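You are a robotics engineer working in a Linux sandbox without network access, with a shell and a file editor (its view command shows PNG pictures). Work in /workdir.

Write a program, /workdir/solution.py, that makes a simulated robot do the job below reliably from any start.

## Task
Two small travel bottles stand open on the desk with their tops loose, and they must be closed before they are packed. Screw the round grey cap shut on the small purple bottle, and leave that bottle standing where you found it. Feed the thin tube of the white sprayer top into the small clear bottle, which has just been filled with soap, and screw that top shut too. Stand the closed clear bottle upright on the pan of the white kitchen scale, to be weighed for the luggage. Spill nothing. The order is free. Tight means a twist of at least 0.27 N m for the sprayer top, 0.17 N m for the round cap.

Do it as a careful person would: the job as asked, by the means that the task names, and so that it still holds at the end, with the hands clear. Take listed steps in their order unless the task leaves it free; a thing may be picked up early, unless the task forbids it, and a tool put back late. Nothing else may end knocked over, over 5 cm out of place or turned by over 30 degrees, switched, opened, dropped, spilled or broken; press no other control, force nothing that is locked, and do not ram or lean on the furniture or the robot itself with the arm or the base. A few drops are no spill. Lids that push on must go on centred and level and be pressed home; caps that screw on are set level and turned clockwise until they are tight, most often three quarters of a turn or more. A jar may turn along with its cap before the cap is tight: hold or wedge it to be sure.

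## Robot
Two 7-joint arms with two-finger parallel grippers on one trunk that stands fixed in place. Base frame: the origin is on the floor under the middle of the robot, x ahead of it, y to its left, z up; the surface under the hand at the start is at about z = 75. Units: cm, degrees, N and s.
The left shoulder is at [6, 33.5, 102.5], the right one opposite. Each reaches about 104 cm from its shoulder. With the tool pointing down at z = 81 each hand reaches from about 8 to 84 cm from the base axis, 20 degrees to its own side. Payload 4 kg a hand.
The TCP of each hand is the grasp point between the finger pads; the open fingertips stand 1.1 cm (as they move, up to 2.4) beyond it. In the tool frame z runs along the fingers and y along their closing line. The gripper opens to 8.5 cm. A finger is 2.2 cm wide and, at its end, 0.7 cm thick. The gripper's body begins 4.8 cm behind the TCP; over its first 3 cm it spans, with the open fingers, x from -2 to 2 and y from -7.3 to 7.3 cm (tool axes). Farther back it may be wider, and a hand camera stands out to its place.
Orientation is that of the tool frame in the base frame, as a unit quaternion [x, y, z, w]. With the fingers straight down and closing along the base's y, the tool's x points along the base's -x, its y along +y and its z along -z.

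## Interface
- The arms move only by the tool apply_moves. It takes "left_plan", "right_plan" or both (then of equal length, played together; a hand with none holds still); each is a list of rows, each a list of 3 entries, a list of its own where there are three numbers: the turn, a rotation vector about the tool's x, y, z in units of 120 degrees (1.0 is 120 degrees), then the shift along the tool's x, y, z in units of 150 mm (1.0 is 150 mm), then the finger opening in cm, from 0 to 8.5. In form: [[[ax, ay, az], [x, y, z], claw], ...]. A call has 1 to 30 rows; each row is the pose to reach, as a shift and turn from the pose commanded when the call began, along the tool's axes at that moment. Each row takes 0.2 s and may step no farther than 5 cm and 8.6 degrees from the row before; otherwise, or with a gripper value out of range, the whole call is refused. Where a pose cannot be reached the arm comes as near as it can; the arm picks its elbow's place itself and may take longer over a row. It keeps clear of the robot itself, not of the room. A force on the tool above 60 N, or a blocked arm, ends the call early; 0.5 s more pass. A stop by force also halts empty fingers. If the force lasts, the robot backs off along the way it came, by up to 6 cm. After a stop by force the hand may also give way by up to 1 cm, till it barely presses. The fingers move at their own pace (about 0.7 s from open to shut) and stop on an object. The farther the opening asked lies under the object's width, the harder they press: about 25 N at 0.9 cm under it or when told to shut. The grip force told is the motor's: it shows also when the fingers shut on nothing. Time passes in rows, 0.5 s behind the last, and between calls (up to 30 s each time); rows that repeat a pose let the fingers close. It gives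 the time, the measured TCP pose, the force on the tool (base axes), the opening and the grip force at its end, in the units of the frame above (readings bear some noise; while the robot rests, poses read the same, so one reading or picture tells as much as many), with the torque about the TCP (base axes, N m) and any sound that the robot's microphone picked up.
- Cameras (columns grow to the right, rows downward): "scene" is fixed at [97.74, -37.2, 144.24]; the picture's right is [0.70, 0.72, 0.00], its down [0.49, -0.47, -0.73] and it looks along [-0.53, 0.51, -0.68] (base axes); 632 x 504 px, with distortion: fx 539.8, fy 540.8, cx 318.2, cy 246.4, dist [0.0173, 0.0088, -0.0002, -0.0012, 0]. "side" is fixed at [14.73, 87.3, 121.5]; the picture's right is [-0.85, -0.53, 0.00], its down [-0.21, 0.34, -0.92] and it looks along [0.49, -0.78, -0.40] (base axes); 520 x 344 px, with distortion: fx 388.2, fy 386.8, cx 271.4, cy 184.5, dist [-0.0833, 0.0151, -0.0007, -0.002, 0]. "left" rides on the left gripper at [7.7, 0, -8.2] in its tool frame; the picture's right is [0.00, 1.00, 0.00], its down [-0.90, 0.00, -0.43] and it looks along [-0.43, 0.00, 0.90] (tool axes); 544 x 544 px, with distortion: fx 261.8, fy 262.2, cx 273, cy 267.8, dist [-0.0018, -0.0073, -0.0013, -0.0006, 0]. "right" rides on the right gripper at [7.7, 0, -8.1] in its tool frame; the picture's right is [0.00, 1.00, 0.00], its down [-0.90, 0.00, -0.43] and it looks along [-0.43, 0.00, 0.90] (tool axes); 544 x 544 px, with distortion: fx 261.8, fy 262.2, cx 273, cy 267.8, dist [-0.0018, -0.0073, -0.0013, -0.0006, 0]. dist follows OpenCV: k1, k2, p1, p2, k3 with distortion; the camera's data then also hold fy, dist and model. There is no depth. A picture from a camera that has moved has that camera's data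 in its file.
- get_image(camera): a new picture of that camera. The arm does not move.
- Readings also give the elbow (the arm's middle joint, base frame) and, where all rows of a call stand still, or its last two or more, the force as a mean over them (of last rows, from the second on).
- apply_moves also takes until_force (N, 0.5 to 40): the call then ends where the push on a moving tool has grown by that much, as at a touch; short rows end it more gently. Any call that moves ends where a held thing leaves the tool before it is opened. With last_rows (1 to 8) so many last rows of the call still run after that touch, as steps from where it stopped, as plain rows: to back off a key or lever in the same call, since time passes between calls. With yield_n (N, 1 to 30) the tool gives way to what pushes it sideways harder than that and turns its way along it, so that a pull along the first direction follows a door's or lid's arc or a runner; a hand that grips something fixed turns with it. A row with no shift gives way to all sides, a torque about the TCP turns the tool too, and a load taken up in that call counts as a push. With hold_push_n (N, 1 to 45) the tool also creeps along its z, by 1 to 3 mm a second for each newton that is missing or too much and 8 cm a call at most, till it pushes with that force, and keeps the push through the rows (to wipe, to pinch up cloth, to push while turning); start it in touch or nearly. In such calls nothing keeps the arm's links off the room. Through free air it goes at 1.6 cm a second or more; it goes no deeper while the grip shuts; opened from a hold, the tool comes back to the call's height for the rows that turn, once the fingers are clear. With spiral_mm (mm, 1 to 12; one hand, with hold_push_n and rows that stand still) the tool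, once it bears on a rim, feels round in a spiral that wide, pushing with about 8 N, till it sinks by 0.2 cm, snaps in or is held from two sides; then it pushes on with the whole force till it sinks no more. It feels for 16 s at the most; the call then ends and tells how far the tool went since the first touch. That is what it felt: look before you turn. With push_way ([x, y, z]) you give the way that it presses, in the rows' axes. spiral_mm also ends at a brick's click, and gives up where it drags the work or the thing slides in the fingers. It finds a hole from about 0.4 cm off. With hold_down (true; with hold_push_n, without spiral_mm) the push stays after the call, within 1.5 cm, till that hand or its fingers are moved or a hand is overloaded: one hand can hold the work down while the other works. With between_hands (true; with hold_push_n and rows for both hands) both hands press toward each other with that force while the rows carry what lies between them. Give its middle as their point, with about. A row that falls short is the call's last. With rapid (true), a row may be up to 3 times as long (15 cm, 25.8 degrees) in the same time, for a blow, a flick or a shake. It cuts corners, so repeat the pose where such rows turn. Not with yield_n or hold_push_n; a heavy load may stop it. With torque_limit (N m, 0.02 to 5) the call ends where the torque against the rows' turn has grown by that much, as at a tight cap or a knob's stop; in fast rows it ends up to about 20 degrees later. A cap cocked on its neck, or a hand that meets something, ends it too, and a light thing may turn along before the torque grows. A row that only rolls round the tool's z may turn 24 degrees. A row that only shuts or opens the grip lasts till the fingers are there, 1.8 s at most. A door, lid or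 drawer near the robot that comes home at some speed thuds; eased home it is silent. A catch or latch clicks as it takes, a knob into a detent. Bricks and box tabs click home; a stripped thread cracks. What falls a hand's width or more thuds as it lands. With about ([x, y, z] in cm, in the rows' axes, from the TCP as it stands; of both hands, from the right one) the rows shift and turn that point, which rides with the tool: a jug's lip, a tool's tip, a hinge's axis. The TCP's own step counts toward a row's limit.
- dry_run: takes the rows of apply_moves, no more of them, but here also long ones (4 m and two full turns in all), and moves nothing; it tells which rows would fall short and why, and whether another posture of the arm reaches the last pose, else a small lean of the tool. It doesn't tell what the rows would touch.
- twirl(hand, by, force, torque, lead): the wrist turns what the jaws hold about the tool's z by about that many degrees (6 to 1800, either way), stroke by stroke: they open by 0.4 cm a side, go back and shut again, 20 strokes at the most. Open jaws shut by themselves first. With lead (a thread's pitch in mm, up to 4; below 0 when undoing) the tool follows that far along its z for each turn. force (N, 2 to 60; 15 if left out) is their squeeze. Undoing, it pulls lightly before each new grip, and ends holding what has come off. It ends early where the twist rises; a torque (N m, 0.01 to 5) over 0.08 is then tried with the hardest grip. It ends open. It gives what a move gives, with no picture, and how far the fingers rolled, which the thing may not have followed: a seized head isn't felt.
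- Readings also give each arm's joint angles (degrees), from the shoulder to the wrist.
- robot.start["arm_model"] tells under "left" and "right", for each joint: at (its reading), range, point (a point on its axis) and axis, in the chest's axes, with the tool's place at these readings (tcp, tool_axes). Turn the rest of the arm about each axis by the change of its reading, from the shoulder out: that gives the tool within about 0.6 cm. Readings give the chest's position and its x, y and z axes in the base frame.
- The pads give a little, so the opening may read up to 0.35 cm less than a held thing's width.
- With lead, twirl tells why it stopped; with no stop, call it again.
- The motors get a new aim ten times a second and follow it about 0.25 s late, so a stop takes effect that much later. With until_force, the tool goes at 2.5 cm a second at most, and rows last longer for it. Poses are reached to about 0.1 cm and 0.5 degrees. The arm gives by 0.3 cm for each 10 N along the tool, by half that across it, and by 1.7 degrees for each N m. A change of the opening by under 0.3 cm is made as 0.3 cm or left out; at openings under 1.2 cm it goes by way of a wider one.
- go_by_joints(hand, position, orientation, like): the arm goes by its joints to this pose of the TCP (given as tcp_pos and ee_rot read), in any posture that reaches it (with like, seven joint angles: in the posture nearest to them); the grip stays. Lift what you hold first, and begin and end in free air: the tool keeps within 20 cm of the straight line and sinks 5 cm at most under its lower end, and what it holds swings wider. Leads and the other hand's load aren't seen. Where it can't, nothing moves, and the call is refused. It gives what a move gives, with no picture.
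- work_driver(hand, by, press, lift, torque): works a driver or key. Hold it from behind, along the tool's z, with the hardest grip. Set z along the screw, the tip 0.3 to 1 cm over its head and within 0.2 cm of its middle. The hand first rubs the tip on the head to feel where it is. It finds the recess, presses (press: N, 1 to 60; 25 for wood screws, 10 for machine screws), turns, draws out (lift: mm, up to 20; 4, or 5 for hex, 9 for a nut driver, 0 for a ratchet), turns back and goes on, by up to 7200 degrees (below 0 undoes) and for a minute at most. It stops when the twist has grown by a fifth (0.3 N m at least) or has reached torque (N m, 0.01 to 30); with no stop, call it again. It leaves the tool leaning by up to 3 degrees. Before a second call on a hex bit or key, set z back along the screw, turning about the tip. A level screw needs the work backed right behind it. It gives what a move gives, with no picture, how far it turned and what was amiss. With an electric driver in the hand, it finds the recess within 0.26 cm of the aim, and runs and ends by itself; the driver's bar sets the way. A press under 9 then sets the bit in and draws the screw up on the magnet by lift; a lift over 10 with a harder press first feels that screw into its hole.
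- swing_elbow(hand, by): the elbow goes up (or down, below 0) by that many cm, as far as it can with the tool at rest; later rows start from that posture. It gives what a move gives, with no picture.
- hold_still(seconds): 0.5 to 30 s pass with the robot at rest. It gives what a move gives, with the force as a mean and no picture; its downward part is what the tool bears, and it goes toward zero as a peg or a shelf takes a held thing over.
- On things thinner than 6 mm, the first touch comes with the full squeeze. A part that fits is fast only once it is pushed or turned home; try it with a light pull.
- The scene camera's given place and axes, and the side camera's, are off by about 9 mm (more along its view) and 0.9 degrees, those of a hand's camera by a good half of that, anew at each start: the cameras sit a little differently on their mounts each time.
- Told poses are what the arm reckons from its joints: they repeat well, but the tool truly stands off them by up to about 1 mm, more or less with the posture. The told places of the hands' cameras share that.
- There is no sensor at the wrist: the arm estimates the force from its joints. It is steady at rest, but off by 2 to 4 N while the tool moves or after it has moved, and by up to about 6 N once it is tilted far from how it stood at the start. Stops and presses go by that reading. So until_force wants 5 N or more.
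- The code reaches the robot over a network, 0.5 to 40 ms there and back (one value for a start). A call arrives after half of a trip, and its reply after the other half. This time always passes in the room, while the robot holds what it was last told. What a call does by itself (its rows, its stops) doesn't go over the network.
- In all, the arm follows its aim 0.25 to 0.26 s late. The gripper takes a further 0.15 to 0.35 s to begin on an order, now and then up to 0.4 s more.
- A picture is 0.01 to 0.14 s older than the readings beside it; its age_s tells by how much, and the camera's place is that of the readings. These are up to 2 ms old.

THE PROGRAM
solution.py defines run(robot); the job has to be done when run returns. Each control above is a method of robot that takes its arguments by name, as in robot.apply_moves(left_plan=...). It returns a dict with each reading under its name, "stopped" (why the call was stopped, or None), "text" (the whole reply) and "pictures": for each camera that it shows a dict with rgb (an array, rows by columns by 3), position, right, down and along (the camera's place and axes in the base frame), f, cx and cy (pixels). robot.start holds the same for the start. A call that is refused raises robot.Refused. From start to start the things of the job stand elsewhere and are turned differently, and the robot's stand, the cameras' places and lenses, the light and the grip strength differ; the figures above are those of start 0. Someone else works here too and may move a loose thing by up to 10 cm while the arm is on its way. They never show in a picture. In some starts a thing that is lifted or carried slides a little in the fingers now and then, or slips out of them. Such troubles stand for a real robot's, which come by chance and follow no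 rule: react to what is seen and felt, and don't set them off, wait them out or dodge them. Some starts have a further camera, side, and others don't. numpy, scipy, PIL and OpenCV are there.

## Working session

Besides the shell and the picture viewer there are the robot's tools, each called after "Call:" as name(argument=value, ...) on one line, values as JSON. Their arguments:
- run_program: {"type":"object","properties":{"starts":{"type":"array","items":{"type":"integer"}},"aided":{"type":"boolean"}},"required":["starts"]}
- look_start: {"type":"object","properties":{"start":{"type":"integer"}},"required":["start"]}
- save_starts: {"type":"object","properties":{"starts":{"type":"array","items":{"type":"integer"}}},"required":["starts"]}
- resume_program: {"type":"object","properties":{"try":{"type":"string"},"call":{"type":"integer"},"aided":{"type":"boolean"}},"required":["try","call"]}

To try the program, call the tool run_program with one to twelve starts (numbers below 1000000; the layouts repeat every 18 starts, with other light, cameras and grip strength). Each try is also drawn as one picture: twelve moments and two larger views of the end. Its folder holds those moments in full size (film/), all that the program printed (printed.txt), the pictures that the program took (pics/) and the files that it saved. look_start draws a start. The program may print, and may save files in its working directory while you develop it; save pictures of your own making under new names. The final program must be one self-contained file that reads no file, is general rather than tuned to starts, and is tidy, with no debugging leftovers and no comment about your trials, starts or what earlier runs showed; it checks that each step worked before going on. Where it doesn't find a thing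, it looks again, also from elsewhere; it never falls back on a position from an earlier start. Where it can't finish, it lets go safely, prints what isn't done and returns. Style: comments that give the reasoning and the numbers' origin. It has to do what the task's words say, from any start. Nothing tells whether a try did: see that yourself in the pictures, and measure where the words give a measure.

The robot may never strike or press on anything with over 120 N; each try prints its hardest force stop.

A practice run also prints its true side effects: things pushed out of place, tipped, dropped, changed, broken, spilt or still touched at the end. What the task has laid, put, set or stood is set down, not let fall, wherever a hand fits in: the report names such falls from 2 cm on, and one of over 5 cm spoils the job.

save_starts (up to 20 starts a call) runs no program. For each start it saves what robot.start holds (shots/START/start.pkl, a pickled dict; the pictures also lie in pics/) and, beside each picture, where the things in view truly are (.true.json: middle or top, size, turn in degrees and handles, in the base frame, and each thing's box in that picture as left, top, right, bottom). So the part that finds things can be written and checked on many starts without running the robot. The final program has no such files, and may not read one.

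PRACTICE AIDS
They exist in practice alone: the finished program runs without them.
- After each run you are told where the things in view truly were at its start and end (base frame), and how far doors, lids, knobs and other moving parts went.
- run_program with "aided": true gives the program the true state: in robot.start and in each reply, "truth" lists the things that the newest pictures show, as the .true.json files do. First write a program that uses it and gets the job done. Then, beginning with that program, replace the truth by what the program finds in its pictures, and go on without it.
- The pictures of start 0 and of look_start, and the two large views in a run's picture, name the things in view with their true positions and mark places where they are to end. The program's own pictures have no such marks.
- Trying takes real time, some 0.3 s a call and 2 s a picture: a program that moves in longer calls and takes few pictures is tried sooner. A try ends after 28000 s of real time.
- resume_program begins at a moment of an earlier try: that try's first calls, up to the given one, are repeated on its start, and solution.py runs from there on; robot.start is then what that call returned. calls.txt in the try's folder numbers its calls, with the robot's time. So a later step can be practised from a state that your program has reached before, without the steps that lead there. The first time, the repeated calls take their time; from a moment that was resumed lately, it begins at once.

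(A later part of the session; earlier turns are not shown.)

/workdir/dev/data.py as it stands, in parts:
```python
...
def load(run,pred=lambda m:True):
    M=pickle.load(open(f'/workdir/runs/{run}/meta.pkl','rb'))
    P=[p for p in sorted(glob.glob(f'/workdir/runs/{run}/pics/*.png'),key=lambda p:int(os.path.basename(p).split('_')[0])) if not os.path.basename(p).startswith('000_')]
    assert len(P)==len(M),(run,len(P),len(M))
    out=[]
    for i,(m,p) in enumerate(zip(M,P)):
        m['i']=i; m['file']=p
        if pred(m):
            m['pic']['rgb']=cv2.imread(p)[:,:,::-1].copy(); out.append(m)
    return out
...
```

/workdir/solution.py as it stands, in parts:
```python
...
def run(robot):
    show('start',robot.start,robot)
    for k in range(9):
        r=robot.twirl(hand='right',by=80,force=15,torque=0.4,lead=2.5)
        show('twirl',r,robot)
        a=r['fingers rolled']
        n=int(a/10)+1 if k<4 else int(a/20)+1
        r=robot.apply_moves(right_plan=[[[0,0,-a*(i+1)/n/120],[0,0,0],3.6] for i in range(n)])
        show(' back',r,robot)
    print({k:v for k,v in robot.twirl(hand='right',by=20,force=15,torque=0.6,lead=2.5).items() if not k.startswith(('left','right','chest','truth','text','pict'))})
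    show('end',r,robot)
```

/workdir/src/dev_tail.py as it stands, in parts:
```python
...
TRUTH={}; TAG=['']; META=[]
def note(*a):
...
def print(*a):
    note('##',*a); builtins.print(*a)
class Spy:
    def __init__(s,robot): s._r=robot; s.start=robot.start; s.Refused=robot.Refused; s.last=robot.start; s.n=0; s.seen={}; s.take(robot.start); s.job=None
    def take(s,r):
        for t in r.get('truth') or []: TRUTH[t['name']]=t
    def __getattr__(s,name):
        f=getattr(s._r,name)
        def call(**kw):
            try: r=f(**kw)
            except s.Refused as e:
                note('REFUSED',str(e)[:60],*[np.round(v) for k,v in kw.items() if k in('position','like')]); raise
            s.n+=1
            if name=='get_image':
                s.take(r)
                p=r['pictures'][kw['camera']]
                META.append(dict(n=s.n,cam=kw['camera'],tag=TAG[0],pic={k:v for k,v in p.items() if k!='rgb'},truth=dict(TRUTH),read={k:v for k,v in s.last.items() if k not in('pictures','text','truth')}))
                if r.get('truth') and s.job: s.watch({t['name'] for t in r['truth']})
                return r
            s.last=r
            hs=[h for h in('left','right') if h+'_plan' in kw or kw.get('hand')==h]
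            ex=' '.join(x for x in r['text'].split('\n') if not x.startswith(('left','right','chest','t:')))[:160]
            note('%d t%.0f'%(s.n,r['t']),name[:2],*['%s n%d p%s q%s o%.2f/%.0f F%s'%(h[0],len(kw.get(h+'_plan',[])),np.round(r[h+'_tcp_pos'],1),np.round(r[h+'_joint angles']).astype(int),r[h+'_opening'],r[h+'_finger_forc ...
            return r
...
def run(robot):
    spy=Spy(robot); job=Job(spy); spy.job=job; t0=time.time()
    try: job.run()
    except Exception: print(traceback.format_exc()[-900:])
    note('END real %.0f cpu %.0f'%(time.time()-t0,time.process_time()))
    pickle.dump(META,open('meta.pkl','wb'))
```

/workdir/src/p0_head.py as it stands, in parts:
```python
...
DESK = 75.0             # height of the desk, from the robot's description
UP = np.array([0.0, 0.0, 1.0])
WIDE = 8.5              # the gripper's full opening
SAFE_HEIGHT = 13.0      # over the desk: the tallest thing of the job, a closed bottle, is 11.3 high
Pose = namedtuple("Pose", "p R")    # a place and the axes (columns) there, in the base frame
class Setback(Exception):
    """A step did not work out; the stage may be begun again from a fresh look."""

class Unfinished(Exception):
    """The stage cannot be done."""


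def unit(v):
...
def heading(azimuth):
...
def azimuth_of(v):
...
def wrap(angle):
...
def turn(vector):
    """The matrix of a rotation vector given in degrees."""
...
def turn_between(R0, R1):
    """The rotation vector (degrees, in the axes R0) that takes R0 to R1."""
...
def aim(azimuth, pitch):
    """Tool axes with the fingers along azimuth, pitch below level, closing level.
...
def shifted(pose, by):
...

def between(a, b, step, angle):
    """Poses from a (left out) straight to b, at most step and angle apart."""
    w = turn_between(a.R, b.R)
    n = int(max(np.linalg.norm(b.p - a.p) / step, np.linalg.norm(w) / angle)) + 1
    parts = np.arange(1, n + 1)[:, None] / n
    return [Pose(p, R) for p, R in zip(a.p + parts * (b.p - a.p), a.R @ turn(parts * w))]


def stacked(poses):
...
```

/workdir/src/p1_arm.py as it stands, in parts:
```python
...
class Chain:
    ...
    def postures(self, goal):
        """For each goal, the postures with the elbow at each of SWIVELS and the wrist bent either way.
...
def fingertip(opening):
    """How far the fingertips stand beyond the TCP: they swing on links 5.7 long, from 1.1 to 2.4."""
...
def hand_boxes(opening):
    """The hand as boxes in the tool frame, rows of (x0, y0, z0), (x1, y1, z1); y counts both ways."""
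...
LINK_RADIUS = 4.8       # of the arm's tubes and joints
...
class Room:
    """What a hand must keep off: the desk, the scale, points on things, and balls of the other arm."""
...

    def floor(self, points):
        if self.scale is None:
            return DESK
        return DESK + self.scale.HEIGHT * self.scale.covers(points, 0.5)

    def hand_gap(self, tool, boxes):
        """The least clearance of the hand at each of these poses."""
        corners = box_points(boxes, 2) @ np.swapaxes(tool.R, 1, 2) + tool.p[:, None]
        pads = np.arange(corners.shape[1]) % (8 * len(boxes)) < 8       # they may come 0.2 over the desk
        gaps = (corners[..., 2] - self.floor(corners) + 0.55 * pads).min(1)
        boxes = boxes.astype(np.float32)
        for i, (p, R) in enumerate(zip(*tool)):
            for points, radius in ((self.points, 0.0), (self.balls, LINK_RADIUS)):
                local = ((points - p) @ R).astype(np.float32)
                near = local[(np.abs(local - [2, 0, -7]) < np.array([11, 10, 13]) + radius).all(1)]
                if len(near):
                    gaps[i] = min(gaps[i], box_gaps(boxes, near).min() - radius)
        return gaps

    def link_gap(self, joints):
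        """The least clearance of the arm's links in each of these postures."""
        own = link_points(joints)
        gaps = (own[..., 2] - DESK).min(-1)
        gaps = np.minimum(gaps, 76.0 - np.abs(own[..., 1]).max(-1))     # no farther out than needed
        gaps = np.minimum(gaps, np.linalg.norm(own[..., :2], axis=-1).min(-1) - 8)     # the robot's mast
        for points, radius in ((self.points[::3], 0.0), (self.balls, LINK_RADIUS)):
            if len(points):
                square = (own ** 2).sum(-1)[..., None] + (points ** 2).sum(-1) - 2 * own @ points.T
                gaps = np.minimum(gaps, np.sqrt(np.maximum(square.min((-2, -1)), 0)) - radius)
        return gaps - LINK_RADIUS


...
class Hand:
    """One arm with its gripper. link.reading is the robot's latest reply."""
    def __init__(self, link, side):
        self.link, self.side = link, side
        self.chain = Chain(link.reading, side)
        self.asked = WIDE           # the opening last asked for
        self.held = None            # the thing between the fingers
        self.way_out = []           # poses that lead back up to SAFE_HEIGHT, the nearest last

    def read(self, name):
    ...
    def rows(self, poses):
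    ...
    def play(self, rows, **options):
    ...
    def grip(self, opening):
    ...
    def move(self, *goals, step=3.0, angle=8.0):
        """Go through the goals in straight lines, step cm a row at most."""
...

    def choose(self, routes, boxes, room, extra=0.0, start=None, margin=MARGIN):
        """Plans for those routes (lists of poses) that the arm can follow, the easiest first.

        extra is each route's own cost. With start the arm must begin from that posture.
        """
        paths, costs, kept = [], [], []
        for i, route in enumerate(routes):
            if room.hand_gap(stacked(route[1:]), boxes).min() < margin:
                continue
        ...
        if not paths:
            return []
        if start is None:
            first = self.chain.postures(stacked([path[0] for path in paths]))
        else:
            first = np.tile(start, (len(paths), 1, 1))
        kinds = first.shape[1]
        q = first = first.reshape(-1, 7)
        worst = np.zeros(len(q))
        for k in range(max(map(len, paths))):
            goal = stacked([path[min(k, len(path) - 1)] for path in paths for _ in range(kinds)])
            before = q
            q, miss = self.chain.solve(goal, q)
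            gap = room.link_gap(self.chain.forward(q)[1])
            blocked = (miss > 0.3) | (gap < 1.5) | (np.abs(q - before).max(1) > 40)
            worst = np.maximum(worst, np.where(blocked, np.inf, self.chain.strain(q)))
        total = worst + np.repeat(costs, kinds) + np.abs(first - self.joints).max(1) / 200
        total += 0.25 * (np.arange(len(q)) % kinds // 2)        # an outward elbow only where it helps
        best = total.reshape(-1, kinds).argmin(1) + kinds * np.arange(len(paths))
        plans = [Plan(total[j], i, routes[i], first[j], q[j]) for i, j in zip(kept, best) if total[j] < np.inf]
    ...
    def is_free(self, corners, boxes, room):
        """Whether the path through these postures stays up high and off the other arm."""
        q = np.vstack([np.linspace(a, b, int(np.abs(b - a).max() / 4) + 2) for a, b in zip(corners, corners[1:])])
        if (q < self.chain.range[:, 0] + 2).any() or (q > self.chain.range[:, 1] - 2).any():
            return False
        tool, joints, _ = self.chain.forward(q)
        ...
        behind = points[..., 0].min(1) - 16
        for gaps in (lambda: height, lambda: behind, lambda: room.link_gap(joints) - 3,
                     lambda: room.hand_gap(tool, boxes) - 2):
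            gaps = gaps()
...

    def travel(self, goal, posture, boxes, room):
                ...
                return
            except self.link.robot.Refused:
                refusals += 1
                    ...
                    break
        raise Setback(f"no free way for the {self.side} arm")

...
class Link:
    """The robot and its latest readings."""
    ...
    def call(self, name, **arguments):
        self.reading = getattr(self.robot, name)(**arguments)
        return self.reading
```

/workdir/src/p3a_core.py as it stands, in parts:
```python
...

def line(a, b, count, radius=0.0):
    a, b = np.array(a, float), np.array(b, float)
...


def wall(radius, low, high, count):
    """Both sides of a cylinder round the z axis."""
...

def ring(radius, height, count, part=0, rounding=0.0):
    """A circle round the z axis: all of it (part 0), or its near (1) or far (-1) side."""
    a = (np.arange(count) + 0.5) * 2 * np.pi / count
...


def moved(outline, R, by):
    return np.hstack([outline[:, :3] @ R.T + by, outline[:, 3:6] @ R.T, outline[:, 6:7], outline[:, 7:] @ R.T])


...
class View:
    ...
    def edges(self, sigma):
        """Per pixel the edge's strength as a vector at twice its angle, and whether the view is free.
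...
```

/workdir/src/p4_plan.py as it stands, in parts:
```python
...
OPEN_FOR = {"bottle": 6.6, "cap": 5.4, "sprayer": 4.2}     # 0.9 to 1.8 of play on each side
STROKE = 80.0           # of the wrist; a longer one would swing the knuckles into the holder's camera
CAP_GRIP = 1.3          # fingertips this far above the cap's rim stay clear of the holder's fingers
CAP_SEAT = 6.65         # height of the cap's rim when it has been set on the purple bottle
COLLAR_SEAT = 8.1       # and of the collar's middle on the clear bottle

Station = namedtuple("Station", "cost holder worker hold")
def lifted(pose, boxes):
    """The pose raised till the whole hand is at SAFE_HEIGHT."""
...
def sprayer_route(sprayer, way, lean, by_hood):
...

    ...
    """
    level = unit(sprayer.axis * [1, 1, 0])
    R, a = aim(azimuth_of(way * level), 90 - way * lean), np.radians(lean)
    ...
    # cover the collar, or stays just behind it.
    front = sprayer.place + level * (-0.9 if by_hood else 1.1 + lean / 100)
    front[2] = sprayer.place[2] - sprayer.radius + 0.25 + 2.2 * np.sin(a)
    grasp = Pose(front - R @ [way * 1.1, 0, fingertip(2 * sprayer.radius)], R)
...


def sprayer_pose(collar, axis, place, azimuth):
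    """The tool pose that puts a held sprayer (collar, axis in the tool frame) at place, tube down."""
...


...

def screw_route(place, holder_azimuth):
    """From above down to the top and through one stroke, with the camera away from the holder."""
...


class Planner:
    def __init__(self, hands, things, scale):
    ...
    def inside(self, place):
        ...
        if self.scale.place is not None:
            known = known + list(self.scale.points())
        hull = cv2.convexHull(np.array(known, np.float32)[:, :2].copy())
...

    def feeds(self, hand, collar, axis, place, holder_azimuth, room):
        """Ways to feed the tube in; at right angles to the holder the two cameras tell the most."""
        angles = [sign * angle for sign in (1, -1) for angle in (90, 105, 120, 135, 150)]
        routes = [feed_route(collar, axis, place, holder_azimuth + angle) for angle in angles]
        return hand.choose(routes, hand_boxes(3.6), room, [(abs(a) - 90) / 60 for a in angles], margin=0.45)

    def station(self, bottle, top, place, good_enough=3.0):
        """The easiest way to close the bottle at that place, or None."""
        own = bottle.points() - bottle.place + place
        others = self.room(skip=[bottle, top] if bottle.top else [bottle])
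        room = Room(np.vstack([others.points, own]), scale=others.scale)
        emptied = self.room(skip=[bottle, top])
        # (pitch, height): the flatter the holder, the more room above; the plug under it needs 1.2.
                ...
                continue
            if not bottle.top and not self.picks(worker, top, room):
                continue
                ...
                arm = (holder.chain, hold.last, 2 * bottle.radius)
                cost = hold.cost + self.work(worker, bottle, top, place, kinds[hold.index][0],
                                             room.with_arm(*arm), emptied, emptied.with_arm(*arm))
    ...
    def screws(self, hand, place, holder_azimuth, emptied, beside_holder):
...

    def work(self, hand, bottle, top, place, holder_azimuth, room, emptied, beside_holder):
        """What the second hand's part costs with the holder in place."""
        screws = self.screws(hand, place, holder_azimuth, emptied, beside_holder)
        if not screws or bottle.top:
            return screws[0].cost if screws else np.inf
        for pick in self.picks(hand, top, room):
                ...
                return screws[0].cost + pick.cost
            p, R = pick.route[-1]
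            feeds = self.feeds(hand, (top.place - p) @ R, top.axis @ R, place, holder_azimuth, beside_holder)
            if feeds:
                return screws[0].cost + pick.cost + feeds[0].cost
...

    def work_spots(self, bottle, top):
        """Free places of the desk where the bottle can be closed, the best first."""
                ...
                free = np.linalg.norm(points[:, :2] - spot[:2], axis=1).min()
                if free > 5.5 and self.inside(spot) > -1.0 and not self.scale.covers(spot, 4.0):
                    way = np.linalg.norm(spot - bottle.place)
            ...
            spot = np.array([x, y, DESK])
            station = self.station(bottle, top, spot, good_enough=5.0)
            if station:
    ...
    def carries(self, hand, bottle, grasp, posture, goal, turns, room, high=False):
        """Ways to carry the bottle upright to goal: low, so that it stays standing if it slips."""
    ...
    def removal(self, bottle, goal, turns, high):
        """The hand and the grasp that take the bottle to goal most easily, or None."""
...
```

```bash
cd /workdir && cp -r src src_old_v1 && cat > src/p2_things.py <<'E'
# ------------------------------------------------------------------------------------------------
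# The things of the job. Their measures were taken from close pictures; z runs along a thing's axis.
# ------------------------------------------------------------------------------------------------

class Thing:
    """hull: points that a hand must keep off. outline: its edges. spots: places on it and their tints."""

    yaws = (0.0,)           # to try in a search; one will do for a round thing that stands
    rest = Pose(np.zeros(3), np.eye(3))     # how it lies on a surface, at a yaw of 0

    def __init__(self):
        self.pose = None    # while it is not known, or sits on a bottle

    @property
    def place(self):
        return None if self.pose is None else self.pose.p

    def points(self):
        return self.hull @ self.pose.R.T + self.pose.p

    def resting(self, rows, scale):
        """The poses for rows of x, y and yaw, on the desk or on the scale."""
        yaw = turn(rows[:, 2:] * UP)
        foot = np.column_stack([rows[:, :2], np.zeros(len(rows))])
        foot[:, 2] = floor_under(foot, scale)
        return Pose(foot + yaw @ self.rest.p, yaw @ self.rest.R)

    def row(self, pose):
        """The other way round: x, y and yaw of a pose."""
        yaw = pose.R @ self.rest.R.T
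        return np.append((pose.p - yaw @ self.rest.p)[:2], azimuth_of(yaw[:, 0]))


class Cap(Thing):
    """Its place is the middle of its rim."""

    name, radius = "round cap", 1.52
    seat = Pose(6.65 * UP, np.eye(3))       # on its bottle, before it is turned
    TWIST = 0.35            # N m; 0.17 are asked for, and the wrist's reading strays by about 0.15
    hull = circles(1.55, (0.4, 1.7, 3.0))
    outline = np.vstack([wall(1.51, 0, 2.4, 5), ring(1.5, 0, 20, NEAR), ring(1.51, 3.05, 24, FAR, 0.6)])
    # It is a shade bluer than the desk round it.
    spots = [(circles(0.6, (0.8, 2.2), 3), "lilac", 0.6), (circles(3.1, (1.5,), 8), "lilac", -0.6),
             (circles(0.6, (0.8, 2.2), 3), "pale", 0.5)]


class Sprayer(Thing):
    """Its place is the middle of its ribbed collar; z runs along the tube."""

    name, radius = "sprayer top", 1.22
    TUBE = 6.65             # from the collar's middle to the tube's tip
    seat = Pose(7.95 * UP, turn([180, 0, 0]))
    TWIST = 0.45            # 0.27 are asked for
    yaws = np.arange(0.0, 360.0, 15.0)
    rest = Pose(1.29 * UP, turn([0, 83, 0]))        # on its collar and its hood, the tube 7 degrees up
    hull = np.vstack([circles(1.22, (-0.65, 0.65)), circles(1.0, (-3.0, -2.2, -1.4)),
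                      circles(0.3, np.linspace(1.5, TUBE, 7), 3)])
    outline = np.vstack([wall(1.24, -0.6, 0.6, 3), ring(1.18, 0.65, 12, NEAR), ring(1.1, -0.63, 12, NEAR),
                         wall(0.93, -2.9, -0.8, 4), wall(0.7, -2.6, -1.4, 2), ring(0.8, -2.95, 8, NEAR),
                         wall(0.32, 0.8, 1.7, 2), wall(0.12, 2.0, 6.6, 8)])
    spots = [(circles(0.7, (-0.3, 0.2), 4), "pale", 0.5), (circles(0.2, (-2.3, -1.8), 2), "pale", 0.3)]


class Bottle(Thing):
    """Its place is the middle of its foot."""

    def __init__(self, name, radius, mouth, top, body, neck, spots):
        super().__init__()
        self.name, self.radius, self.mouth, self.top = name, radius, mouth, top
        self.body, self.neck, self.spots = np.vstack(body), np.vstack(neck), spots
        self.capped = self.tight = False

    @property
    def hull(self):
        own = circles(self.radius, np.linspace(0.5, self.mouth, 8))
        return np.vstack([own, self.top.hull @ self.top.seat.R.T + self.top.seat.p]) if self.capped else own

    @property
    def outline(self):
        if not self.capped:
            return np.vstack([self.body, self.neck])
        return np.vstack([self.body, moved(self.top.outline, shifted(self.top.seat, -0.3 * UP))])


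def purple_bottle(top):
    return Bottle("purple bottle", 1.6, 7.5, top,
                  body=[wall(1.6, 0.3, 5.5, 7), ring(1.6, 5.5, 20, NEAR), ring(1.6, 0.3, 16, NEAR)],
                  neck=[ring(0.94, 7.52, 20), wall(0.97, 6.8, 7.5, 1)],
                  spots=[(circles(0.8, (0.8, 2.0, 3.2), 4), "violet", 0.5)])


def clear_bottle(top):
    return Bottle("clear bottle", 1.45, 7.8, top,
                  body=[wall(1.38, 0.2, 5.3, 8), ring(1.45, 0.3, 16, NEAR), ring(1.32, 2.85, 16), ring(1.4, 5.5, 12)],
                  neck=[ring(0.92, 6.5, 10), ring(0.9, 7.7, 16)],
                  spots=[(circles(0.6, (2.0, 2.8), 4), "soap", 0.3)])


class Scale(Thing):
    """Its place is the middle of its foot; x runs from its display to its far end."""

    name = "kitchen scale"
    LENGTH, WIDTH, HEIGHT = 22.0, 17.0, 1.8
    PAN = np.array([1.8, 0.0, HEIGHT])          # the middle of the part behind the display and the key
    KEY = np.array([-8.65, -5.45, HEIGHT])
    yaws = np.arange(0.0, 360.0, 10.0)
    rest = Pose(-KEY * [1, 1, 0], np.eye(3))    # a search turns it about its black key
    hull = frame(LENGTH, WIDTH, (0, 0, HEIGHT), 16, 0.0)[:, :3]
    outline = np.vstack([moved(ring(0.9, 0.1, 16), Pose(KEY, np.eye(3))), frame(2.3, 6.0, (-8.6, 0, HEIGHT), 5, 0.1),
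                         frame(LENGTH, WIDTH, (0, 0, HEIGHT), 8, 2.5)])
    spots = [(KEY + circles(0.65, (0.1,), 6), "dark", 0.5), (KEY + circles(1.6, (0.0,), 6), "pale", 0.3),
             (np.array([(x, y, HEIGHT) for x in (-9.2, -8.0) for y in (-2.4, 2.4)]), "green", 0.5),
             (circles(5.0, (HEIGHT,), 6), "pale", 0.3)]

    @property
    def pan(self):
        return self.pose.p + self.pose.R @ self.PAN

    def covers(self, points, margin):
        local = np.abs((points - self.pose.p) @ self.pose.R)
        return (local[..., 0] < self.LENGTH / 2 + margin) & (local[..., 1] < self.WIDTH / 2 + margin)


def floor_under(points, scale, margin=0.0):
    """The height of what things stand on there: the scale, if it is known, or the desk."""
    if scale is None or scale.pose is None:
        return DESK
    return DESK + scale.HEIGHT * scale.covers(points, margin)


E
python - <<'E'
import re
s=open('/workdir/src/p3a_core.py').read()
s=s.replace('''def ring(radius, height, count, part=0, rounding=0.0):
    """A circle round the z axis: all of it (part 0), or its near (1) or far (-1) side."""''','''def ring(radius, height, count, part=0, rounding=0.0):
    """A circle round the z axis: all of it, or its NEAR or FAR part."""''')
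s=s.replace('def line(a, b','NEAR, FAR = 1, -1\n\n\ndef line(a, b')
s=s.replace('''def moved(outline, R, by):
    return np.hstack([outline[:, :3] @ R.T + by, outline[:, 3:6] @ R.T, outline[:, 6:7], outline[:, 7:] @ R.T])
''','''def frame(length, width, middle, count, corner):
    """The sides of a level rectangle, short of its corners."""
    x, y = np.array([length / 2, 0, 0]), np.array([0, width / 2, 0])
    return np.vstack([line(middle + s * a - b + corner * unit(b), middle + s * a + b - corner * unit(b), count)
                      for a, b in ((x, y), (y, x)) for s in (1, -1)])


def moved(outline, pose):
    p, R = pose
    return np.hstack([outline[:, :3] @ R.T + p, outline[:, 3:6] @ R.T, outline[:, 6:7], outline[:, 7:] @ R.T])


def circles(radius, heights, count=10):
    """Bare points round the z axis."""
    return np.vstack([ring(radius, z, count)[:, :3] for z in heights])
''')
open('/workdir/src/p3a_core.py','w').write(s)

s=open('/workdir/src/p0_head.py').read()
s=s.replace('''class Unfinished(Exception):''','''class Refusal(Setback):
    """The robot refused a call, and nothing moved."""


class Unfinished(Exception):''')
s=s.replace('''def between(a''','''def carried(by, local):
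    """The pose of something that has the pose local in the frame by."""
    return Pose(by.p + local.p @ by.R.T, by.R @ local.R)


def seen_from(frame, pose):
    """The other way round: a pose in that frame."""
    return Pose((pose.p - frame.p) @ frame.R, frame.R.T @ pose.R)


def between(a''')
open('/workdir/src/p0_head.py','w').write(s)

s=open('/workdir/src/p1_arm.py').read()
s=s.replace('''    def floor(self, points):
        if self.scale is None:
            return DESK
        return DESK + self.scale.HEIGHT * self.scale.covers(points, 0.5)

''','').replace('self.floor(corners)','floor_under(corners, self.scale, 0.5)')
s=s.replace('''        for points, radius in ((self.points[::3], 0.0), (self.balls, LINK_RADIUS)):''','''        # The robot refuses to bring its arms within about 3.5 of each other.
        for points, radius in ((self.points[::3], 0.0), (self.balls, LINK_RADIUS + 3.0)):''')
s=s.replace('''        self.held = None            # the thing between the fingers
''','''        self.held = None            # the thing between the fingers,
        self.in_hand = None         # its pose in the tool frame,
        self.taken_by = None        # and the plan by which it was taken
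        self.barred = []            # postures that the arm could not get to
''')
s=s.replace('''    def choose(self''','''    def roll(self, angle):
        """Turn about the tool's z. In rows of over 10 degrees the elbow would join in and wander off."""
        angles = np.linspace(0, angle, int(abs(angle) / 10) + 2)[1:]
        stopped = self.play([[[0, 0, a / 120], [0, 0, 0], self.asked] for a in angles])
        if stopped:
            raise Setback(f"the {self.side} hand was stopped: {stopped}")

    def choose(self''')
s=s.replace('''        worst = np.zeros(len(q))
''','''        worst = np.zeros(len(q))
        for posture in self.barred:
            worst[np.abs(first - posture)[:, :4].max(1) < 8] = np.inf
''')
s=s.replace("except self.link.robot.Refused:","except Refusal:")
s=s.replace('''        raise Setback(f"no free way for''','''        self.barred.append(posture)
        raise Setback(f"no free way for''')
s=s.replace('''        self.reading = getattr(self.robot, name)(**arguments)
''','''        try:
            self.reading = getattr(self.robot, name)(**arguments)
        except self.robot.Refused as reason:
            raise Refusal(f"{name} was refused: {reason}") from None
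''')
s=s.replace("room.link_gap(joints) - 3,","room.link_gap(joints) - 1.5,")
open('/workdir/src/p1_arm.py','w').write(s)

s=open('/workdir/src/p4_plan.py').read()
s=s.replace('''CAP_SEAT = 6.65         # height of the cap's rim when it has been set on the purple bottle
COLLAR_SEAT = 8.1       # and of the collar's middle on the clear bottle
''','')
s=s.replace("level = unit(sprayer.axis * [1, 1, 0])","level = unit(sprayer.pose.R[:, 2] * [1, 1, 0])")
s=s.replace("(-0.9 if by_hood else 1.1 + lean / 100)","(-1.05 if by_hood else 0.95 + lean / 100)")
s=s.replace("sprayer.place[2] - sprayer.radius + 0.25","sprayer.place[2] - sprayer.rest.p[2] + 0.25")
a=s.index("def sprayer_pose("); b=s.index("def screw_route(")
s=s[:a]+'''def placing(in_hand, place, axis, R):
    """The tool pose, with axes as near to R as can be, that has a held thing at place and along axis."""
    now = R @ in_hand.R[:, 2]
    hinge = np.cross(now, axis)
    R = turn(unit(hinge + 1e-12) * np.degrees(np.arctan2(np.linalg.norm(hinge), now @ axis))) @ R
    return Pose(place - R @ in_hand.p, R)


def feed_route(in_hand, place, azimuth):
    """With the tube down from over the bottle to the seat, and away along the fingers' own line."""
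    tube = in_hand.R[:, 2]
    pitch = np.degrees(np.arctan2(tube[2], -tube[0])) % 360
    seat = placing(in_hand, place + Sprayer.seat.p, -UP, aim(azimuth if pitch <= 90 else azimuth + 180, pitch))
    return [shifted(seat, (SAFE_HEIGHT + Sprayer.TUBE) * UP - Sprayer.seat.p), seat, *way_off(seat)]


def way_off(seat):
    away = shifted(seat, -3.5 * seat.R[:, 2] + 1.0 * UP)
    return [shifted(seat, 1.0 * UP), away, lifted(away, hand_boxes(4.0))]


'''+s[b:]
s=s.replace('''class Planner:''','''def look_routes(place):
    """Poses that have the place 26 below the camera and 20 degrees up its picture, clear of the fingers."""
    routes = []
    for pitch in (60, 72, 85):
        for azimuth in (0, -30, 30):
            R = aim(azimuth, pitch)
            camera = place + 26.0 * (UP - heading(azimuth) / np.tan(np.radians(pitch + 5.5)))
            routes.append([Pose(camera - R @ [7.7, 0, -8.15], R)] * 2)
    return routes


class Planner:''')
s=s.replace("known = known + list(self.scale.points())","known = known + list((self.scale.points() + self.scale.place) / 2)      # it may overhang")
s=s.replace("def feeds(self, hand, collar, axis, place","def feeds(self, hand, in_hand, place").replace("feed_route(collar, axis, place, holder","feed_route(in_hand, place, holder")
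s=s.replace("def station(self, bottle, top, place, good_enough=3.0):","def station(self, bottle, place, good_enough=3.0):")
s=s.replace('''        own = bottle.points() - bottle.place + place
        others = self.room(skip=[bottle, top] if bottle.top else [bottle])
        room = Room(np.vstack([others.points, own]), scale=others.scale)
''','''        top, others = bottle.top, self.room(skip=[bottle])
        room = Room(np.vstack([others.points, bottle.hull + place]), scale=others.scale)
''')
s=s.replace("if not bottle.top and not self.picks","if not bottle.capped and not self.picks")
s=s.replace("self.work(worker, bottle, top, place,","self.work(worker, bottle, place,").replace("def work(self, hand, bottle, top, place,","def work(self, hand, bottle, place,")
s=s.replace('''        if not screws or bottle.top:
''','''        top = bottle.top
        if not screws or bottle.capped:
''')
s=s.replace('''            p, R = pick.route[-1]
            feeds = self.feeds(hand, (top.place - p) @ R, top.axis @ R, place, holder_azimuth, beside_holder)
''','''            feeds = self.feeds(hand, seen_from(pick.route[-1], top.pose), place, holder_azimuth, beside_holder)
''')
s=s.replace("def work_spots(self, bottle, top):","def work_spots(self, bottle):").replace("self.station(bottle, top, spot,","self.station(bottle, spot,")
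s=s.replace("and not self.scale.covers(spot, 4.0)","and floor_under(spot, self.scale, 4.0) == DESK")
open('/workdir/src/p4_plan.py','w').write(s)
E
cat > src/p5_job.py <<'E'
# ------------------------------------------------------------------------------------------------
# The job
# ------------------------------------------------------------------------------------------------

ANY_TURN = (0, -25, 25, -50, 50, -75, 75)      # of a carried bottle about its own axis
ATTEMPTS = 6            # for each stage
PITCH = 2.5             # mm a turn, of both threads
# Places to look at, for the left hand; the right one takes their mirror images. A picture takes in
# 50 by 30 of the desk, so each place within the arms' reach shows in four or more.
LOOKS = [(46, 26), (63, 26), (80, 24), (80, -6), (63, -6), (46, -6)]
MORE_LOOKS = [(38, 8), (38, 40), (55, 42), (72, 40), (88, 8), (72, 8), (55, 8)]


class Job:
    def __init__(self, robot):
        self.link = Link(robot)
        self.hands = [Hand(self.link, side) for side in ("left", "right")]
        self.cap, self.sprayer, self.scale = Cap(), Sprayer(), Scale()
        self.purple, self.clear = purple_bottle(self.cap), clear_bottle(self.sprayer)
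        self.things = [self.scale, self.purple, self.clear, self.sprayer, self.cap]
        self.planner = Planner(self.hands, self.things, self.scale)
        self.eyes = Eyes(self.link, self.scale)
        self.purple_home = None     # where the purple bottle belongs, once it has been moved

    # ---- getting about

    def boxes(self, hand):
        boxes = hand_boxes(hand.opening)
        if hand.held is self.sprayer:
            tube = (hand.in_hand.p + np.outer(np.linspace(0, Sprayer.TUBE, 5), hand.in_hand.R[:, 2])) * [1, 0, 1]
            boxes = np.vstack([boxes, np.stack([tube - [0.6, 0, 0.6], tube + 0.6], 1)])
        return boxes

    def travel(self, hand, plan):
        other = self.planner.other(hand)
        if not other.way_out:
            self.park(other)
        hand.travel(plan.route[0], plan.first, self.boxes(hand), self.planner.room(arm=other))

    def park(self, hand):
        """Take an idle hand to its own side, out of the other's way."""
        rest = Pose(np.array([44.0, 1.4 * hand.chain.shoulder[1], DESK + 22]), aim(0, 70))
        if np.linalg.norm(hand.pose.p - rest.p) > 3:
            posture = min(hand.chain.postures(stacked([rest]))[0, :2], key=lambda q: abs(q[4]) + abs(q[6]))
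            hand.travel(rest, posture, self.boxes(hand), self.planner.room(arm=self.planner.other(hand)))

    def descend(self, hand, goal, **options):
        hand.way_out.append(hand.pose)
        hand.move(goal, **options)

    def withdraw(self, hand):
        way, hand.way_out = hand.way_out[::-1], []
        if way:
            hand.move(*way)

    def touch_down(self, hand, goal):
        """Lower the hand to goal or till it bears on something; gives how far it stayed above."""
        for _ in range(3):
            free = hand.read("wrist_force")[2]
            if not hand.play(hand.rows(between(hand.pose, goal, 0.2, 2)[:30]), until_force=8):
                break
            # The force reads up to 4 N off while the arm moves, so a stop is checked at rest.
            if hand.pose.p[2] - goal.p[2] < 0.45 or hand.read("wrist_force")[2] - free > 5:
                break
        return hand.pose.p[2] - goal.p[2]

    # ---- looking

    def look(self, hand, place):
        """A list with a view of the place from above, or an empty one if this hand cannot get there."""
        room = self.planner.room(arm=self.planner.other(hand)) if self.planner.other(hand).way_out else Room([])
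        plans = hand.choose(look_routes(place), self.boxes(hand), room, [0.0, 0.5, 0.5] * 3)
        if plans:
            self.travel(hand, plans[0])
        return [self.eyes.shoot(hand)] if plans else []

    def survey(self):
        """Find all things afresh; if one is missing, look again from other places."""
        seated = [bottle.top for bottle in (self.purple, self.clear) if bottle.capped]
        sought = [thing for thing in self.things if thing not in seated]
        views = []
        for places in (LOOKS, MORE_LOOKS):
            for hand, side in zip(self.hands, (1, -1)):
                if hand.asked < WIDE:
                    hand.grip(WIDE)
                own = [view for x, y in places for view in self.look(hand, np.array([x, side * y, DESK]))]
                self.eyes.calibrate(hand, own)
                views += own
            if self.eyes.find(sought, views):
                return

    def need(self, *things):
        for thing in things:
            if thing.pose is None:
                raise Unfinished(f"the {thing.name} is nowhere to be seen")

    # ---- taking and carrying

    def grasp(self, hand, thing, plan, opening, widths):
        """Go down the plan's route, looking before each leg, and shut the fingers on the thing."""
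        planned = thing.pose
        hand.grip(opening)
        self.travel(hand, plan)
        views = []
        for leg, goal in enumerate(plan.route[1:] + plan.route[-1:]):
            views.append(self.eyes.shoot(hand))
            self.eyes.confirm(thing, views)
            goal = carried(thing.pose, seen_from(planned, goal))
            if leg < len(plan.route) - 1:
                self.descend(hand, goal, step=2.0)
            elif np.linalg.norm(goal.p - hand.pose.p) > 0.1:
                hand.move(goal)
        if not widths[0] < hand.grip(0) < widths[1]:
            hand.grip(opening)
            raise Setback(f"the fingers did not shut on the {thing.name}")
        p, R = seen_from(hand.pose, thing.pose)
        # The pads have centred it and turned it into their plane.
        R = turn(np.degrees(np.cross(R[:, 2], unit(R[:, 2] * [1, 0, 1])))) @ R
        hand.held, hand.in_hand, hand.taken_by = thing, Pose(p * [1, 0, 1], R), plan
        self.planner.on_desk.append(thing.place)

    def hold(self, hand, bottle, plan):
        self.grasp(hand, bottle, plan, OPEN_FOR["bottle"], (2 * bottle.radius - 0.45, 2 * bottle.radius + 0.2))
        self.eyes.sight_stood(hand)

    def let_go(self, hand):
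        wider = OPEN_FOR["bottle"] if isinstance(hand.held, Bottle) else min(hand.opening + 1.6, WIDE)
        hand.held = None
        hand.grip(wider)
        self.withdraw(hand)

    def carry(self, hand, bottle, plan, goal):
        _, *way, down, back, up = plan.route
        hand.way_out = [lifted(hand.pose, self.boxes(hand))]
        hand.move(way[0], step=0.7)
        for pose in way[1:]:
            hand.way_out = []
            hand.move(pose, step=1.6, angle=5)
        if goal[2] > DESK + 1:
            self.eyes.confirm(self.scale, [self.eyes.shoot(hand)])
        self.eyes.sight_held(hand)
        down = placing(hand.in_hand, goal, UP, down.R)
        hand.move(Pose(np.append(down.p[:2], max(hand.pose.p[2], down.p[2] + 0.6)), down.R))
        if self.touch_down(hand, shifted(down, -0.3 * UP)) > 0.9:
            raise Setback(f"something is under the {bottle.name}")
        bottle.pose = Pose(goal, np.eye(3))
        hand.way_out = [up, back]
        self.let_go(hand)
        self.eyes.confirm(bottle, [self.eyes.shoot(hand)])

    def carry_on(self, hand, bottle, goal, turns, high=False):
        """Carry the held bottle to goal and stand it there, if this grasp allows."""
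        other = self.planner.other(hand)
        self.park(other)
        plans = self.planner.carries(hand, bottle, hand.pose, hand.joints, goal, turns,
                                     self.planner.room(arm=other), high)
        if plans:
            self.carry(hand, bottle, plans[0], goal)
        return bool(plans)

    def remove(self, bottle, goals, turns):
        """Take the bottle to the first of the goals that can be got to."""
        for high in (False, True):
            for goal in goals:
                found = self.planner.removal(bottle, goal, turns, high)
                if found:
                    hand, plan = found
                    self.hold(hand, bottle, plan)
                    if not self.carry_on(hand, bottle, goal, turns, high):
                        hand.barred.append(plan.first)
                        raise Setback(f"no way for the {bottle.name}")
                    return
        raise Unfinished(f"no hand can move the {bottle.name}")

    # ---- closing a bottle

    def close(self, bottle):
        """Close the bottle where it stands if both hands get at it there, else at a free spot."""
        self.need(*[bottle] if bottle.capped else [bottle, bottle.top])
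        station = self.planner.station(bottle, bottle.place)
        if station is None:
            if bottle is self.purple and self.purple_home is None:
                self.purple_home = bottle.place
            self.remove(bottle, self.planner.work_spots(bottle), (0,) if bottle is self.purple else ANY_TURN)
            station = self.planner.station(bottle, bottle.place)
            if station is None:
                raise Setback(f"no room to close the {bottle.name}")
        holder, worker = station.holder, station.worker
        self.hold(holder, bottle, station.hold)
        if not bottle.capped:
            (self.set_cap if bottle is self.purple else self.feed_sprayer)(worker, holder, bottle)
        self.screw(worker, holder, bottle)
        return holder

    def pick(self, hand, top, plan):
        if top is self.cap:
            self.grasp(hand, top, plan, OPEN_FOR["cap"], (2.7, 3.3))
        else:
            self.grasp(hand, top, plan, OPEN_FOR["sprayer"], (1.6, 2.7))
        hand.way_out[1:] = [shifted(hand.pose, 3.0 * UP)]
        self.withdraw(hand)

    def screw_plan(self, hand, holder, bottle):
        plans = self.planner.screws(hand, bottle.place, azimuth_of(holder.pose.R[:, 2]),
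                                    self.planner.room(skip=[bottle.top]), self.planner.room(arm=holder))
        if not plans:
            raise Setback(f"no way to the top of the {bottle.name}")
        return plans[0]

    def lower_top(self, hand, holder, bottle, R, gaps):
        """Bring the held top down by those gaps over its seat, aiming anew with both cameras at each."""
        def over(gap):
            return placing(hand.in_hand, bottle.place + bottle.top.seat.p + gap * UP, bottle.top.seat.R[:, 2], R)

        self.eyes.sight_held(hand)
        for gap in gaps:
            self.descend(hand, over(gap), step=1.0)
            self.eyes.sight_held(hand, holder)
            if np.linalg.norm(over(gap).p - hand.pose.p) > 0.1:
                hand.move(over(gap))
        short = self.touch_down(hand, over(-0.3 if bottle is self.purple else 0.0))
        note("short", short)
        if short > 0.7:
            raise Setback(f"the {bottle.top.name} does not go on")
        bottle.capped, bottle.top.pose, hand.held = True, None, None

    def set_cap(self, hand, holder, bottle):
        screw = self.screw_plan(hand, holder, bottle)
        picks = self.planner.picks(hand, self.cap, self.planner.room(arm=holder))
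        if not picks:
            raise Setback("no way to take the round cap")
        self.pick(hand, self.cap, picks[0])
        self.travel(hand, screw)
        self.lower_top(hand, holder, bottle, screw.route[0].R, (3.0, 1.4))      # the neck stands 0.85 over the seat
        hand.way_out = [shifted(hand.pose, 7.5 * UP)]

    def feed_sprayer(self, hand, holder, bottle):
        room = self.planner.room(skip=[self.sprayer], arm=holder)
        for pick in self.planner.picks(hand, self.sprayer, self.planner.room(arm=holder)):
            feeds = self.planner.feeds(hand, seen_from(pick.route[-1], self.sprayer.pose), bottle.place,
                                       azimuth_of(holder.pose.R[:, 2]), room)
            if feeds:
                break
        else:
            raise Setback("no way to feed the tube in")
        self.pick(hand, self.sprayer, pick)
        self.travel(hand, feeds[0])
        entry = bottle.mouth + Sprayer.TUBE - Sprayer.seat.p[2]         # the tube's tip is level with the mouth
        self.lower_top(hand, holder, bottle, feeds[0].route[0].R, (entry + 1.8, entry + 0.6, 3.5, 1.3))
        hand.way_out = way_off(hand.pose)[::-1]
        hand.grip(hand.opening + 1.1)
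        self.withdraw(hand)

    def screw(self, hand, holder, bottle):
        """Turn the top stroke by stroke till it has twice stood still under the twist that it is to have."""
        top = bottle.top
        if not hand.way_out:
            plan = self.screw_plan(hand, holder, bottle)
            hand.grip(OPEN_FOR["cap"])
            self.travel(hand, plan)
            self.eyes.check_top(bottle, holder, hand)
            self.descend(hand, Pose(bottle.place + 12.5 * UP, plan.route[0].R))
            hand.asked = 2 * top.radius + 1.2
            # The fingertips go to the collar's lower rim, or to CAP_GRIP over the cap's.
            tips = top.seat.p[2] + (CAP_GRIP - 0.3 if top is self.cap else -0.7)
            hand.move(Pose(bottle.place + (tips + fingertip(2 * top.radius)) * UP, plan.route[0].R), step=1.0)
            hand.way_out = [shifted(hand.pose, 7.5 * UP)]
        first, turned, firm = hand.pose, 0.0, 0
        while firm < 2:
            if turned > 900:        # the threads take one turn and one and a half
                raise Setback(f"the {top.name} does not get tight")
            reply = self.link.call("twirl", hand=hand.side, by=STROKE, force=15, torque=top.TWIST, lead=PITCH)
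            hand.asked = hand.opening
            turned += max(reply["fingers rolled"], 10)
            firm = firm + 1 if reply["stopped"] and reply["fingers rolled"] < 10 else 0
            note("stroke", turned, reply["fingers rolled"], reply["stopped"], dbg(self, holder, bottle))
            back = turn_between(hand.pose.R, first.R)[2]
            if abs(back) > 20:
                hand.roll(back)
        self.withdraw(hand)
        self.eyes.check_top(bottle, holder, hand)
        bottle.tight = True

    # ---- the stages

    def close_purple(self):
        if not self.purple.tight:
            self.let_go(self.close(self.purple))
        if self.purple_home is not None:
            self.need(self.purple)
            self.remove(self.purple, [self.purple_home], (0,))
            self.purple_home = None

    def close_clear(self):
        self.close(self.clear)

    def weigh(self):
        if not self.clear.tight:
            raise Unfinished("it is not closed")
        self.need(self.clear, self.scale)
        holder = next((hand for hand in self.hands if hand.held is self.clear), None)
        if holder and self.carry_on(holder, self.clear, self.scale.pan, ANY_TURN):
            return
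        if holder:
            self.let_go(holder)
        if np.linalg.norm(self.clear.place - self.scale.pan) > 3:
            self.remove(self.clear, [self.scale.pan], ANY_TURN)

    def put_down(self, hand):
        """Set down what the hand still holds: a bottle where it is, a top where it came from."""
        if isinstance(hand.held, Bottle):
            foot = carried(hand.pose, hand.in_hand).p
            height = foot[2] - floor_under(foot, self.scale, hand.held.radius)
            if height > 0.2:
                self.touch_down(hand, shifted(hand.pose, -(height + 0.3) * UP))
            back = shifted(hand.pose, -4.0 * hand.pose.R[:, 2] + 2.5 * UP)
            hand.way_out = hand.way_out or [lifted(back, hand_boxes(OPEN_FOR["bottle"])), back]
        else:
            self.withdraw(hand)
            self.travel(hand, hand.taken_by)
            self.descend(hand, shifted(hand.taken_by.route[-1], 2.0 * UP))
            self.touch_down(hand, hand.taken_by.route[-1])

    def release(self):
        """Empty both hands and lift them clear, the one that works on a top first."""
        for hand in sorted(self.hands, key=lambda hand: isinstance(hand.held, Bottle)):
            for _ in range(3):
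                try:
                    if hand.held and hand.opening > 1.2:
                        self.put_down(hand)
                    if hand.held or hand.way_out:
                        self.let_go(hand)
                    if lifted(hand.pose, self.boxes(hand)).p[2] > hand.pose.p[2] + 1.5:
                        hand.move(lifted(hand.pose, self.boxes(hand)))
                    break
                except Setback as trouble:
                    print("While letting go:", trouble)

    def run(self):
        stages = ((self.close_purple, "closing the purple bottle where it was found"),
                  (self.close_clear, "closing the clear bottle"),
                  (self.weigh, "standing the clear bottle on the scale"))
        surveyed, undone = False, []
        for stage, goal in stages:
            for _ in range(ATTEMPTS):
                try:
                    if not surveyed:
                        self.survey()
                    surveyed, reason = True, None
                    stage()
                    break
                except (Setback, Unfinished) as trouble:
                    print(f"Trouble in {goal}: {trouble}")
                    surveyed, reason = False, str(trouble)
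                    self.release()
                    if isinstance(trouble, Unfinished):
                        break
            if reason:
                undone.append(f"{goal} ({reason})")
        self.release()
        for text in undone:
            print("Not done:", text)


def run(robot):
    Job(robot).run()
E
cat > src/stub_eyes.py <<'E'
NAMES={'purple bottle':'cooling lotion bottle','clear bottle':'travel spray bottle','round cap':'round cap'}
def true_pose(T,thing):
    if thing.name=='sprayer top':
        a=unit(T['sprayer button']['axis']); return np.array(T['clear sprayer hood']['centre'])+1.9*a,a
    if thing.name=='kitchen scale': return np.array(T['kitchen scale pan']['top'])-[1.8,0,1.8],np.array([0.,0,1])
    t=T[NAMES[thing.name]]; h={'round cap':1.55,'purple bottle':3.75,'clear bottle':3.9}[thing.name]
    return np.array(t['centre'])-[0,0,h],UP
class Eyes:
    def __init__(s,link,scale): s.link=link; s.scale=scale
    def shoot(s,hand): s.link.robot.get_image(camera=hand.side)
    def calibrate(s,hand,views): pass
    def get(s,thing):
        p,a=true_pose(TRUTH,thing)
        if thing.name=='kitchen scale': return Pose(p*[1,1,0]+DESK*UP,np.eye(3))
        P=thing.resting(np.array([[p[0],p[1],azimuth_of(a) if thing.name=='sprayer top' else 0]]),s.scale); return Pose(P.p[0],P.R[0])
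    def find(s,things,views):
        for t in things: t.pose=s.get(t)
        return True
    def confirm(s,thing,views):
        p=s.get(thing)
        if np.linalg.norm(p.p-thing.place)>1.5: raise Setback(thing.name+' is not where it was')
        thing.pose=p
    def sight_stood(s,hand):
        s.shoot(hand); hand.held.pose=s.get(hand.held); hand.in_hand=seen_from(hand.pose,hand.held.pose)
    def sight_held(s,hand,holder=None):
        s.shoot(hand)
        if holder: s.shoot(holder)
        p,a=true_pose(TRUTH,hand.held); gp=(p-hand.pose.p)@hand.pose.R; ga=a@hand.pose.R; old=hand.in_hand
        note('sight',hand.held.name,'moved',(gp-old.p).round(2),'tilt',TRUTH[NAMES.get(hand.held.name,'sprayer top')]['tilt'])
        R=old.R
        if hand.held.name=='sprayer top' and np.linalg.norm(ga-R[:,2])>0.03: R=turn(np.degrees(np.cross(R[:,2],ga)))@R
        hand.in_hand=Pose(gp if np.linalg.norm(gp-old.p)>0.2 else old.p,R)
    def check_top(s,bottle,holder,hand): s.shoot(holder); s.shoot(hand)
E
python - <<'E'
s=open('/workdir/src/dev_tail.py').read()
s=s.replace("tag=TAG[0],","tag=tagof(),")
s=s.replace("read={k:v","state=s.state(),read={k:v")
s=s.replace("class Spy:",'''def tagof():
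    import sys
    f=sys._getframe(2); names=[]
    while f and len(names)<4:
        n=f.f_code.co_name
        if n not in('shoot','<listcomp>','call'): names.append(n)
        f=f.f_back
    return ' '.join(names[:2])
def dbg(job,holder,bottle):
    if not AIDED[0]: return ''
    job.link.robot._r and job.link.robot.take(job.link.robot._r.get_image(camera=holder.side)); META.append(None)
    A,B=(TRUTH[n] for n in (("round cap","cooling lotion bottle") if bottle is job.purple else ("sprayer top","travel spray bottle")))
    return 'rel %.0f bot %.0f tilt %d z %.1f'%(wrap(A["yaw"]-B["yaw"]),B["yaw"],B["tilt"],A["centre"][2])
AIDED=[False]
class Spy:
    def state(s):
        j=s.job
        return dict(poses={t.name:t.pose and tuple(t.pose) for t in j.things},capped={b.name:b.capped for b in(j.purple,j.clear)},held={h.side:h.held and (h.held.name,tuple(h.in_hand)) for h in j.hands})''')
s=s.replace("spy=Spy(robot);","AIDED[0]=bool(robot.start.get('truth')); spy=Spy(robot);")
open('/workdir/src/dev_tail.py','w').write(s)
s=open('/workdir/dev/data.py').read()
s=s.replace("        m['i']=i","        if m is None: continue\n        m['i']=i")
open('/workdir/dev/data.py','w').write(s)
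E
cat > build.sh <<'E'
#!/bin/bash
cd /workdir/src
case $1 in
 stub) cat p0_head.py p1_arm.py p3a_core.py p2_things.py stub_eyes.py p4_plan.py p5_job.py dev_tail.py > ../solution.py;;
 dev) cat p0_head.py p1_arm.py p3a_core.py p2_things.py p3_see.py p4_plan.py p5_job.py dev_tail.py > ../solution.py;;
 final) cat p0_head.py p1_arm.py p3a_core.py p2_things.py p3_see.py p4_plan.py p5_job.py | grep -v '^ *note(' > ../solution.py;;
esac
python -m py_compile ../solution.py
E
./build.sh stub; cat dev/tplan.py
```

```text
import pickle,numpy as np,time,json,sys
exec(''.join(open(f'src/{f}.py').read() for f in('p0_head','p1_arm','p2_things','p4_plan')))
TURNS=(0,-25,25,-50,50,-75,75)
def load(k):
    s=pickle.load(open(f'shots/{k}/start.pkl','rb'))
    j=json.load(open(f'shots/{k}/pics/000_scene.true.json')); j=j['things'] if isinstance(j,dict) else j
    T={t['name']:t for t in j}
    class R: start=s
    link=Link(R); hands=[Hand(link,h) for h in('left','right')]
    pu=Bottle('purple',1.6,7.5,9.5); cl=Bottle('clear',1.45,7.8,11); cap=Upright('cap',1.55,3.1); sp=Sprayer(); sc=Scale()
    for t,n in((pu,'cooling lotion bottle'),(cl,'travel spray bottle'),(cap,'round cap')): t.place=np.r_[T[n]['centre'][:2],75.]
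    b=T['sprayer button']; sp.axis=unit(b['axis']); sp.place=np.array(T['clear sprayer hood']['centre'])+1.75*sp.axis; sp.place[2]=76.22
    sc.way=np.array([1.,0,0]); sc.place=np.array(T['kitchen scale pan']['top'])-[1.8,0,1.8]
    return Planner(hands,[pu,cl,cap,sp,sc],sc),pu,cl,cap,sp,sc
def desc(st):
    if not st: return None
    R=st.hold.route[-1].R
    return '%.1f %s az%.0f p%.0f'%(st.cost,st.holder.side,azimuth_of(R[:,2]),-np.degrees(np.arcsin(R[2,2])))
if __name__=='__main__':
  for k in map(int,sys.argv[1:]):
    P,pu,cl,cap,sp,sc=load(k); t=time.time()
    st=P.station(pu,cap,pu.place); out=[k,'purple',desc(st),'%.1fs'%(time.time()-t)]; t=time.time()
    P.on_desk+=[cap.place,cl.place]; cap.place=None; pu.height=9.5
    st=P.station(cl,sp,cl.place); out+=['| clear',desc(st)]
    if not st or st.cost>8:
        spots=P.work_spots(cl,sp); out+=[len(spots),'%.1fs'%(time.time()-t)]; t=time.time()
        for spot in spots:
            r=P.removal(cl,spot,TURNS,False)
            if r:
                R=r[1].route[-1].R
                out+=[spot[:2],r[0].side,'az%.0f p%.0f'%(azimuth_of(R[:,2]),-np.degrees(np.arcsin(R[2,2])))]; cl.place=spot; break
        out+=['%.1fs'%(time.time()-t)]; t=time.time()
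        st=P.station(cl,sp,cl.place); out+=[desc(st)]
    if st:
        sp.place=None; cl.height=11
        c=P.carries(st.holder,cl,st.hold.route[-1],st.hold.last,sc.pan,TURNS,P.room(skip=[cl]))
        out+=['| scale',c and '%.1f h%.1f'%(c[0].cost,c[0].route[1].p[2]-c[0].route[0].p[2]),'%.1fs'%(time.time()-t)]
    print(*out,flush=True)
```

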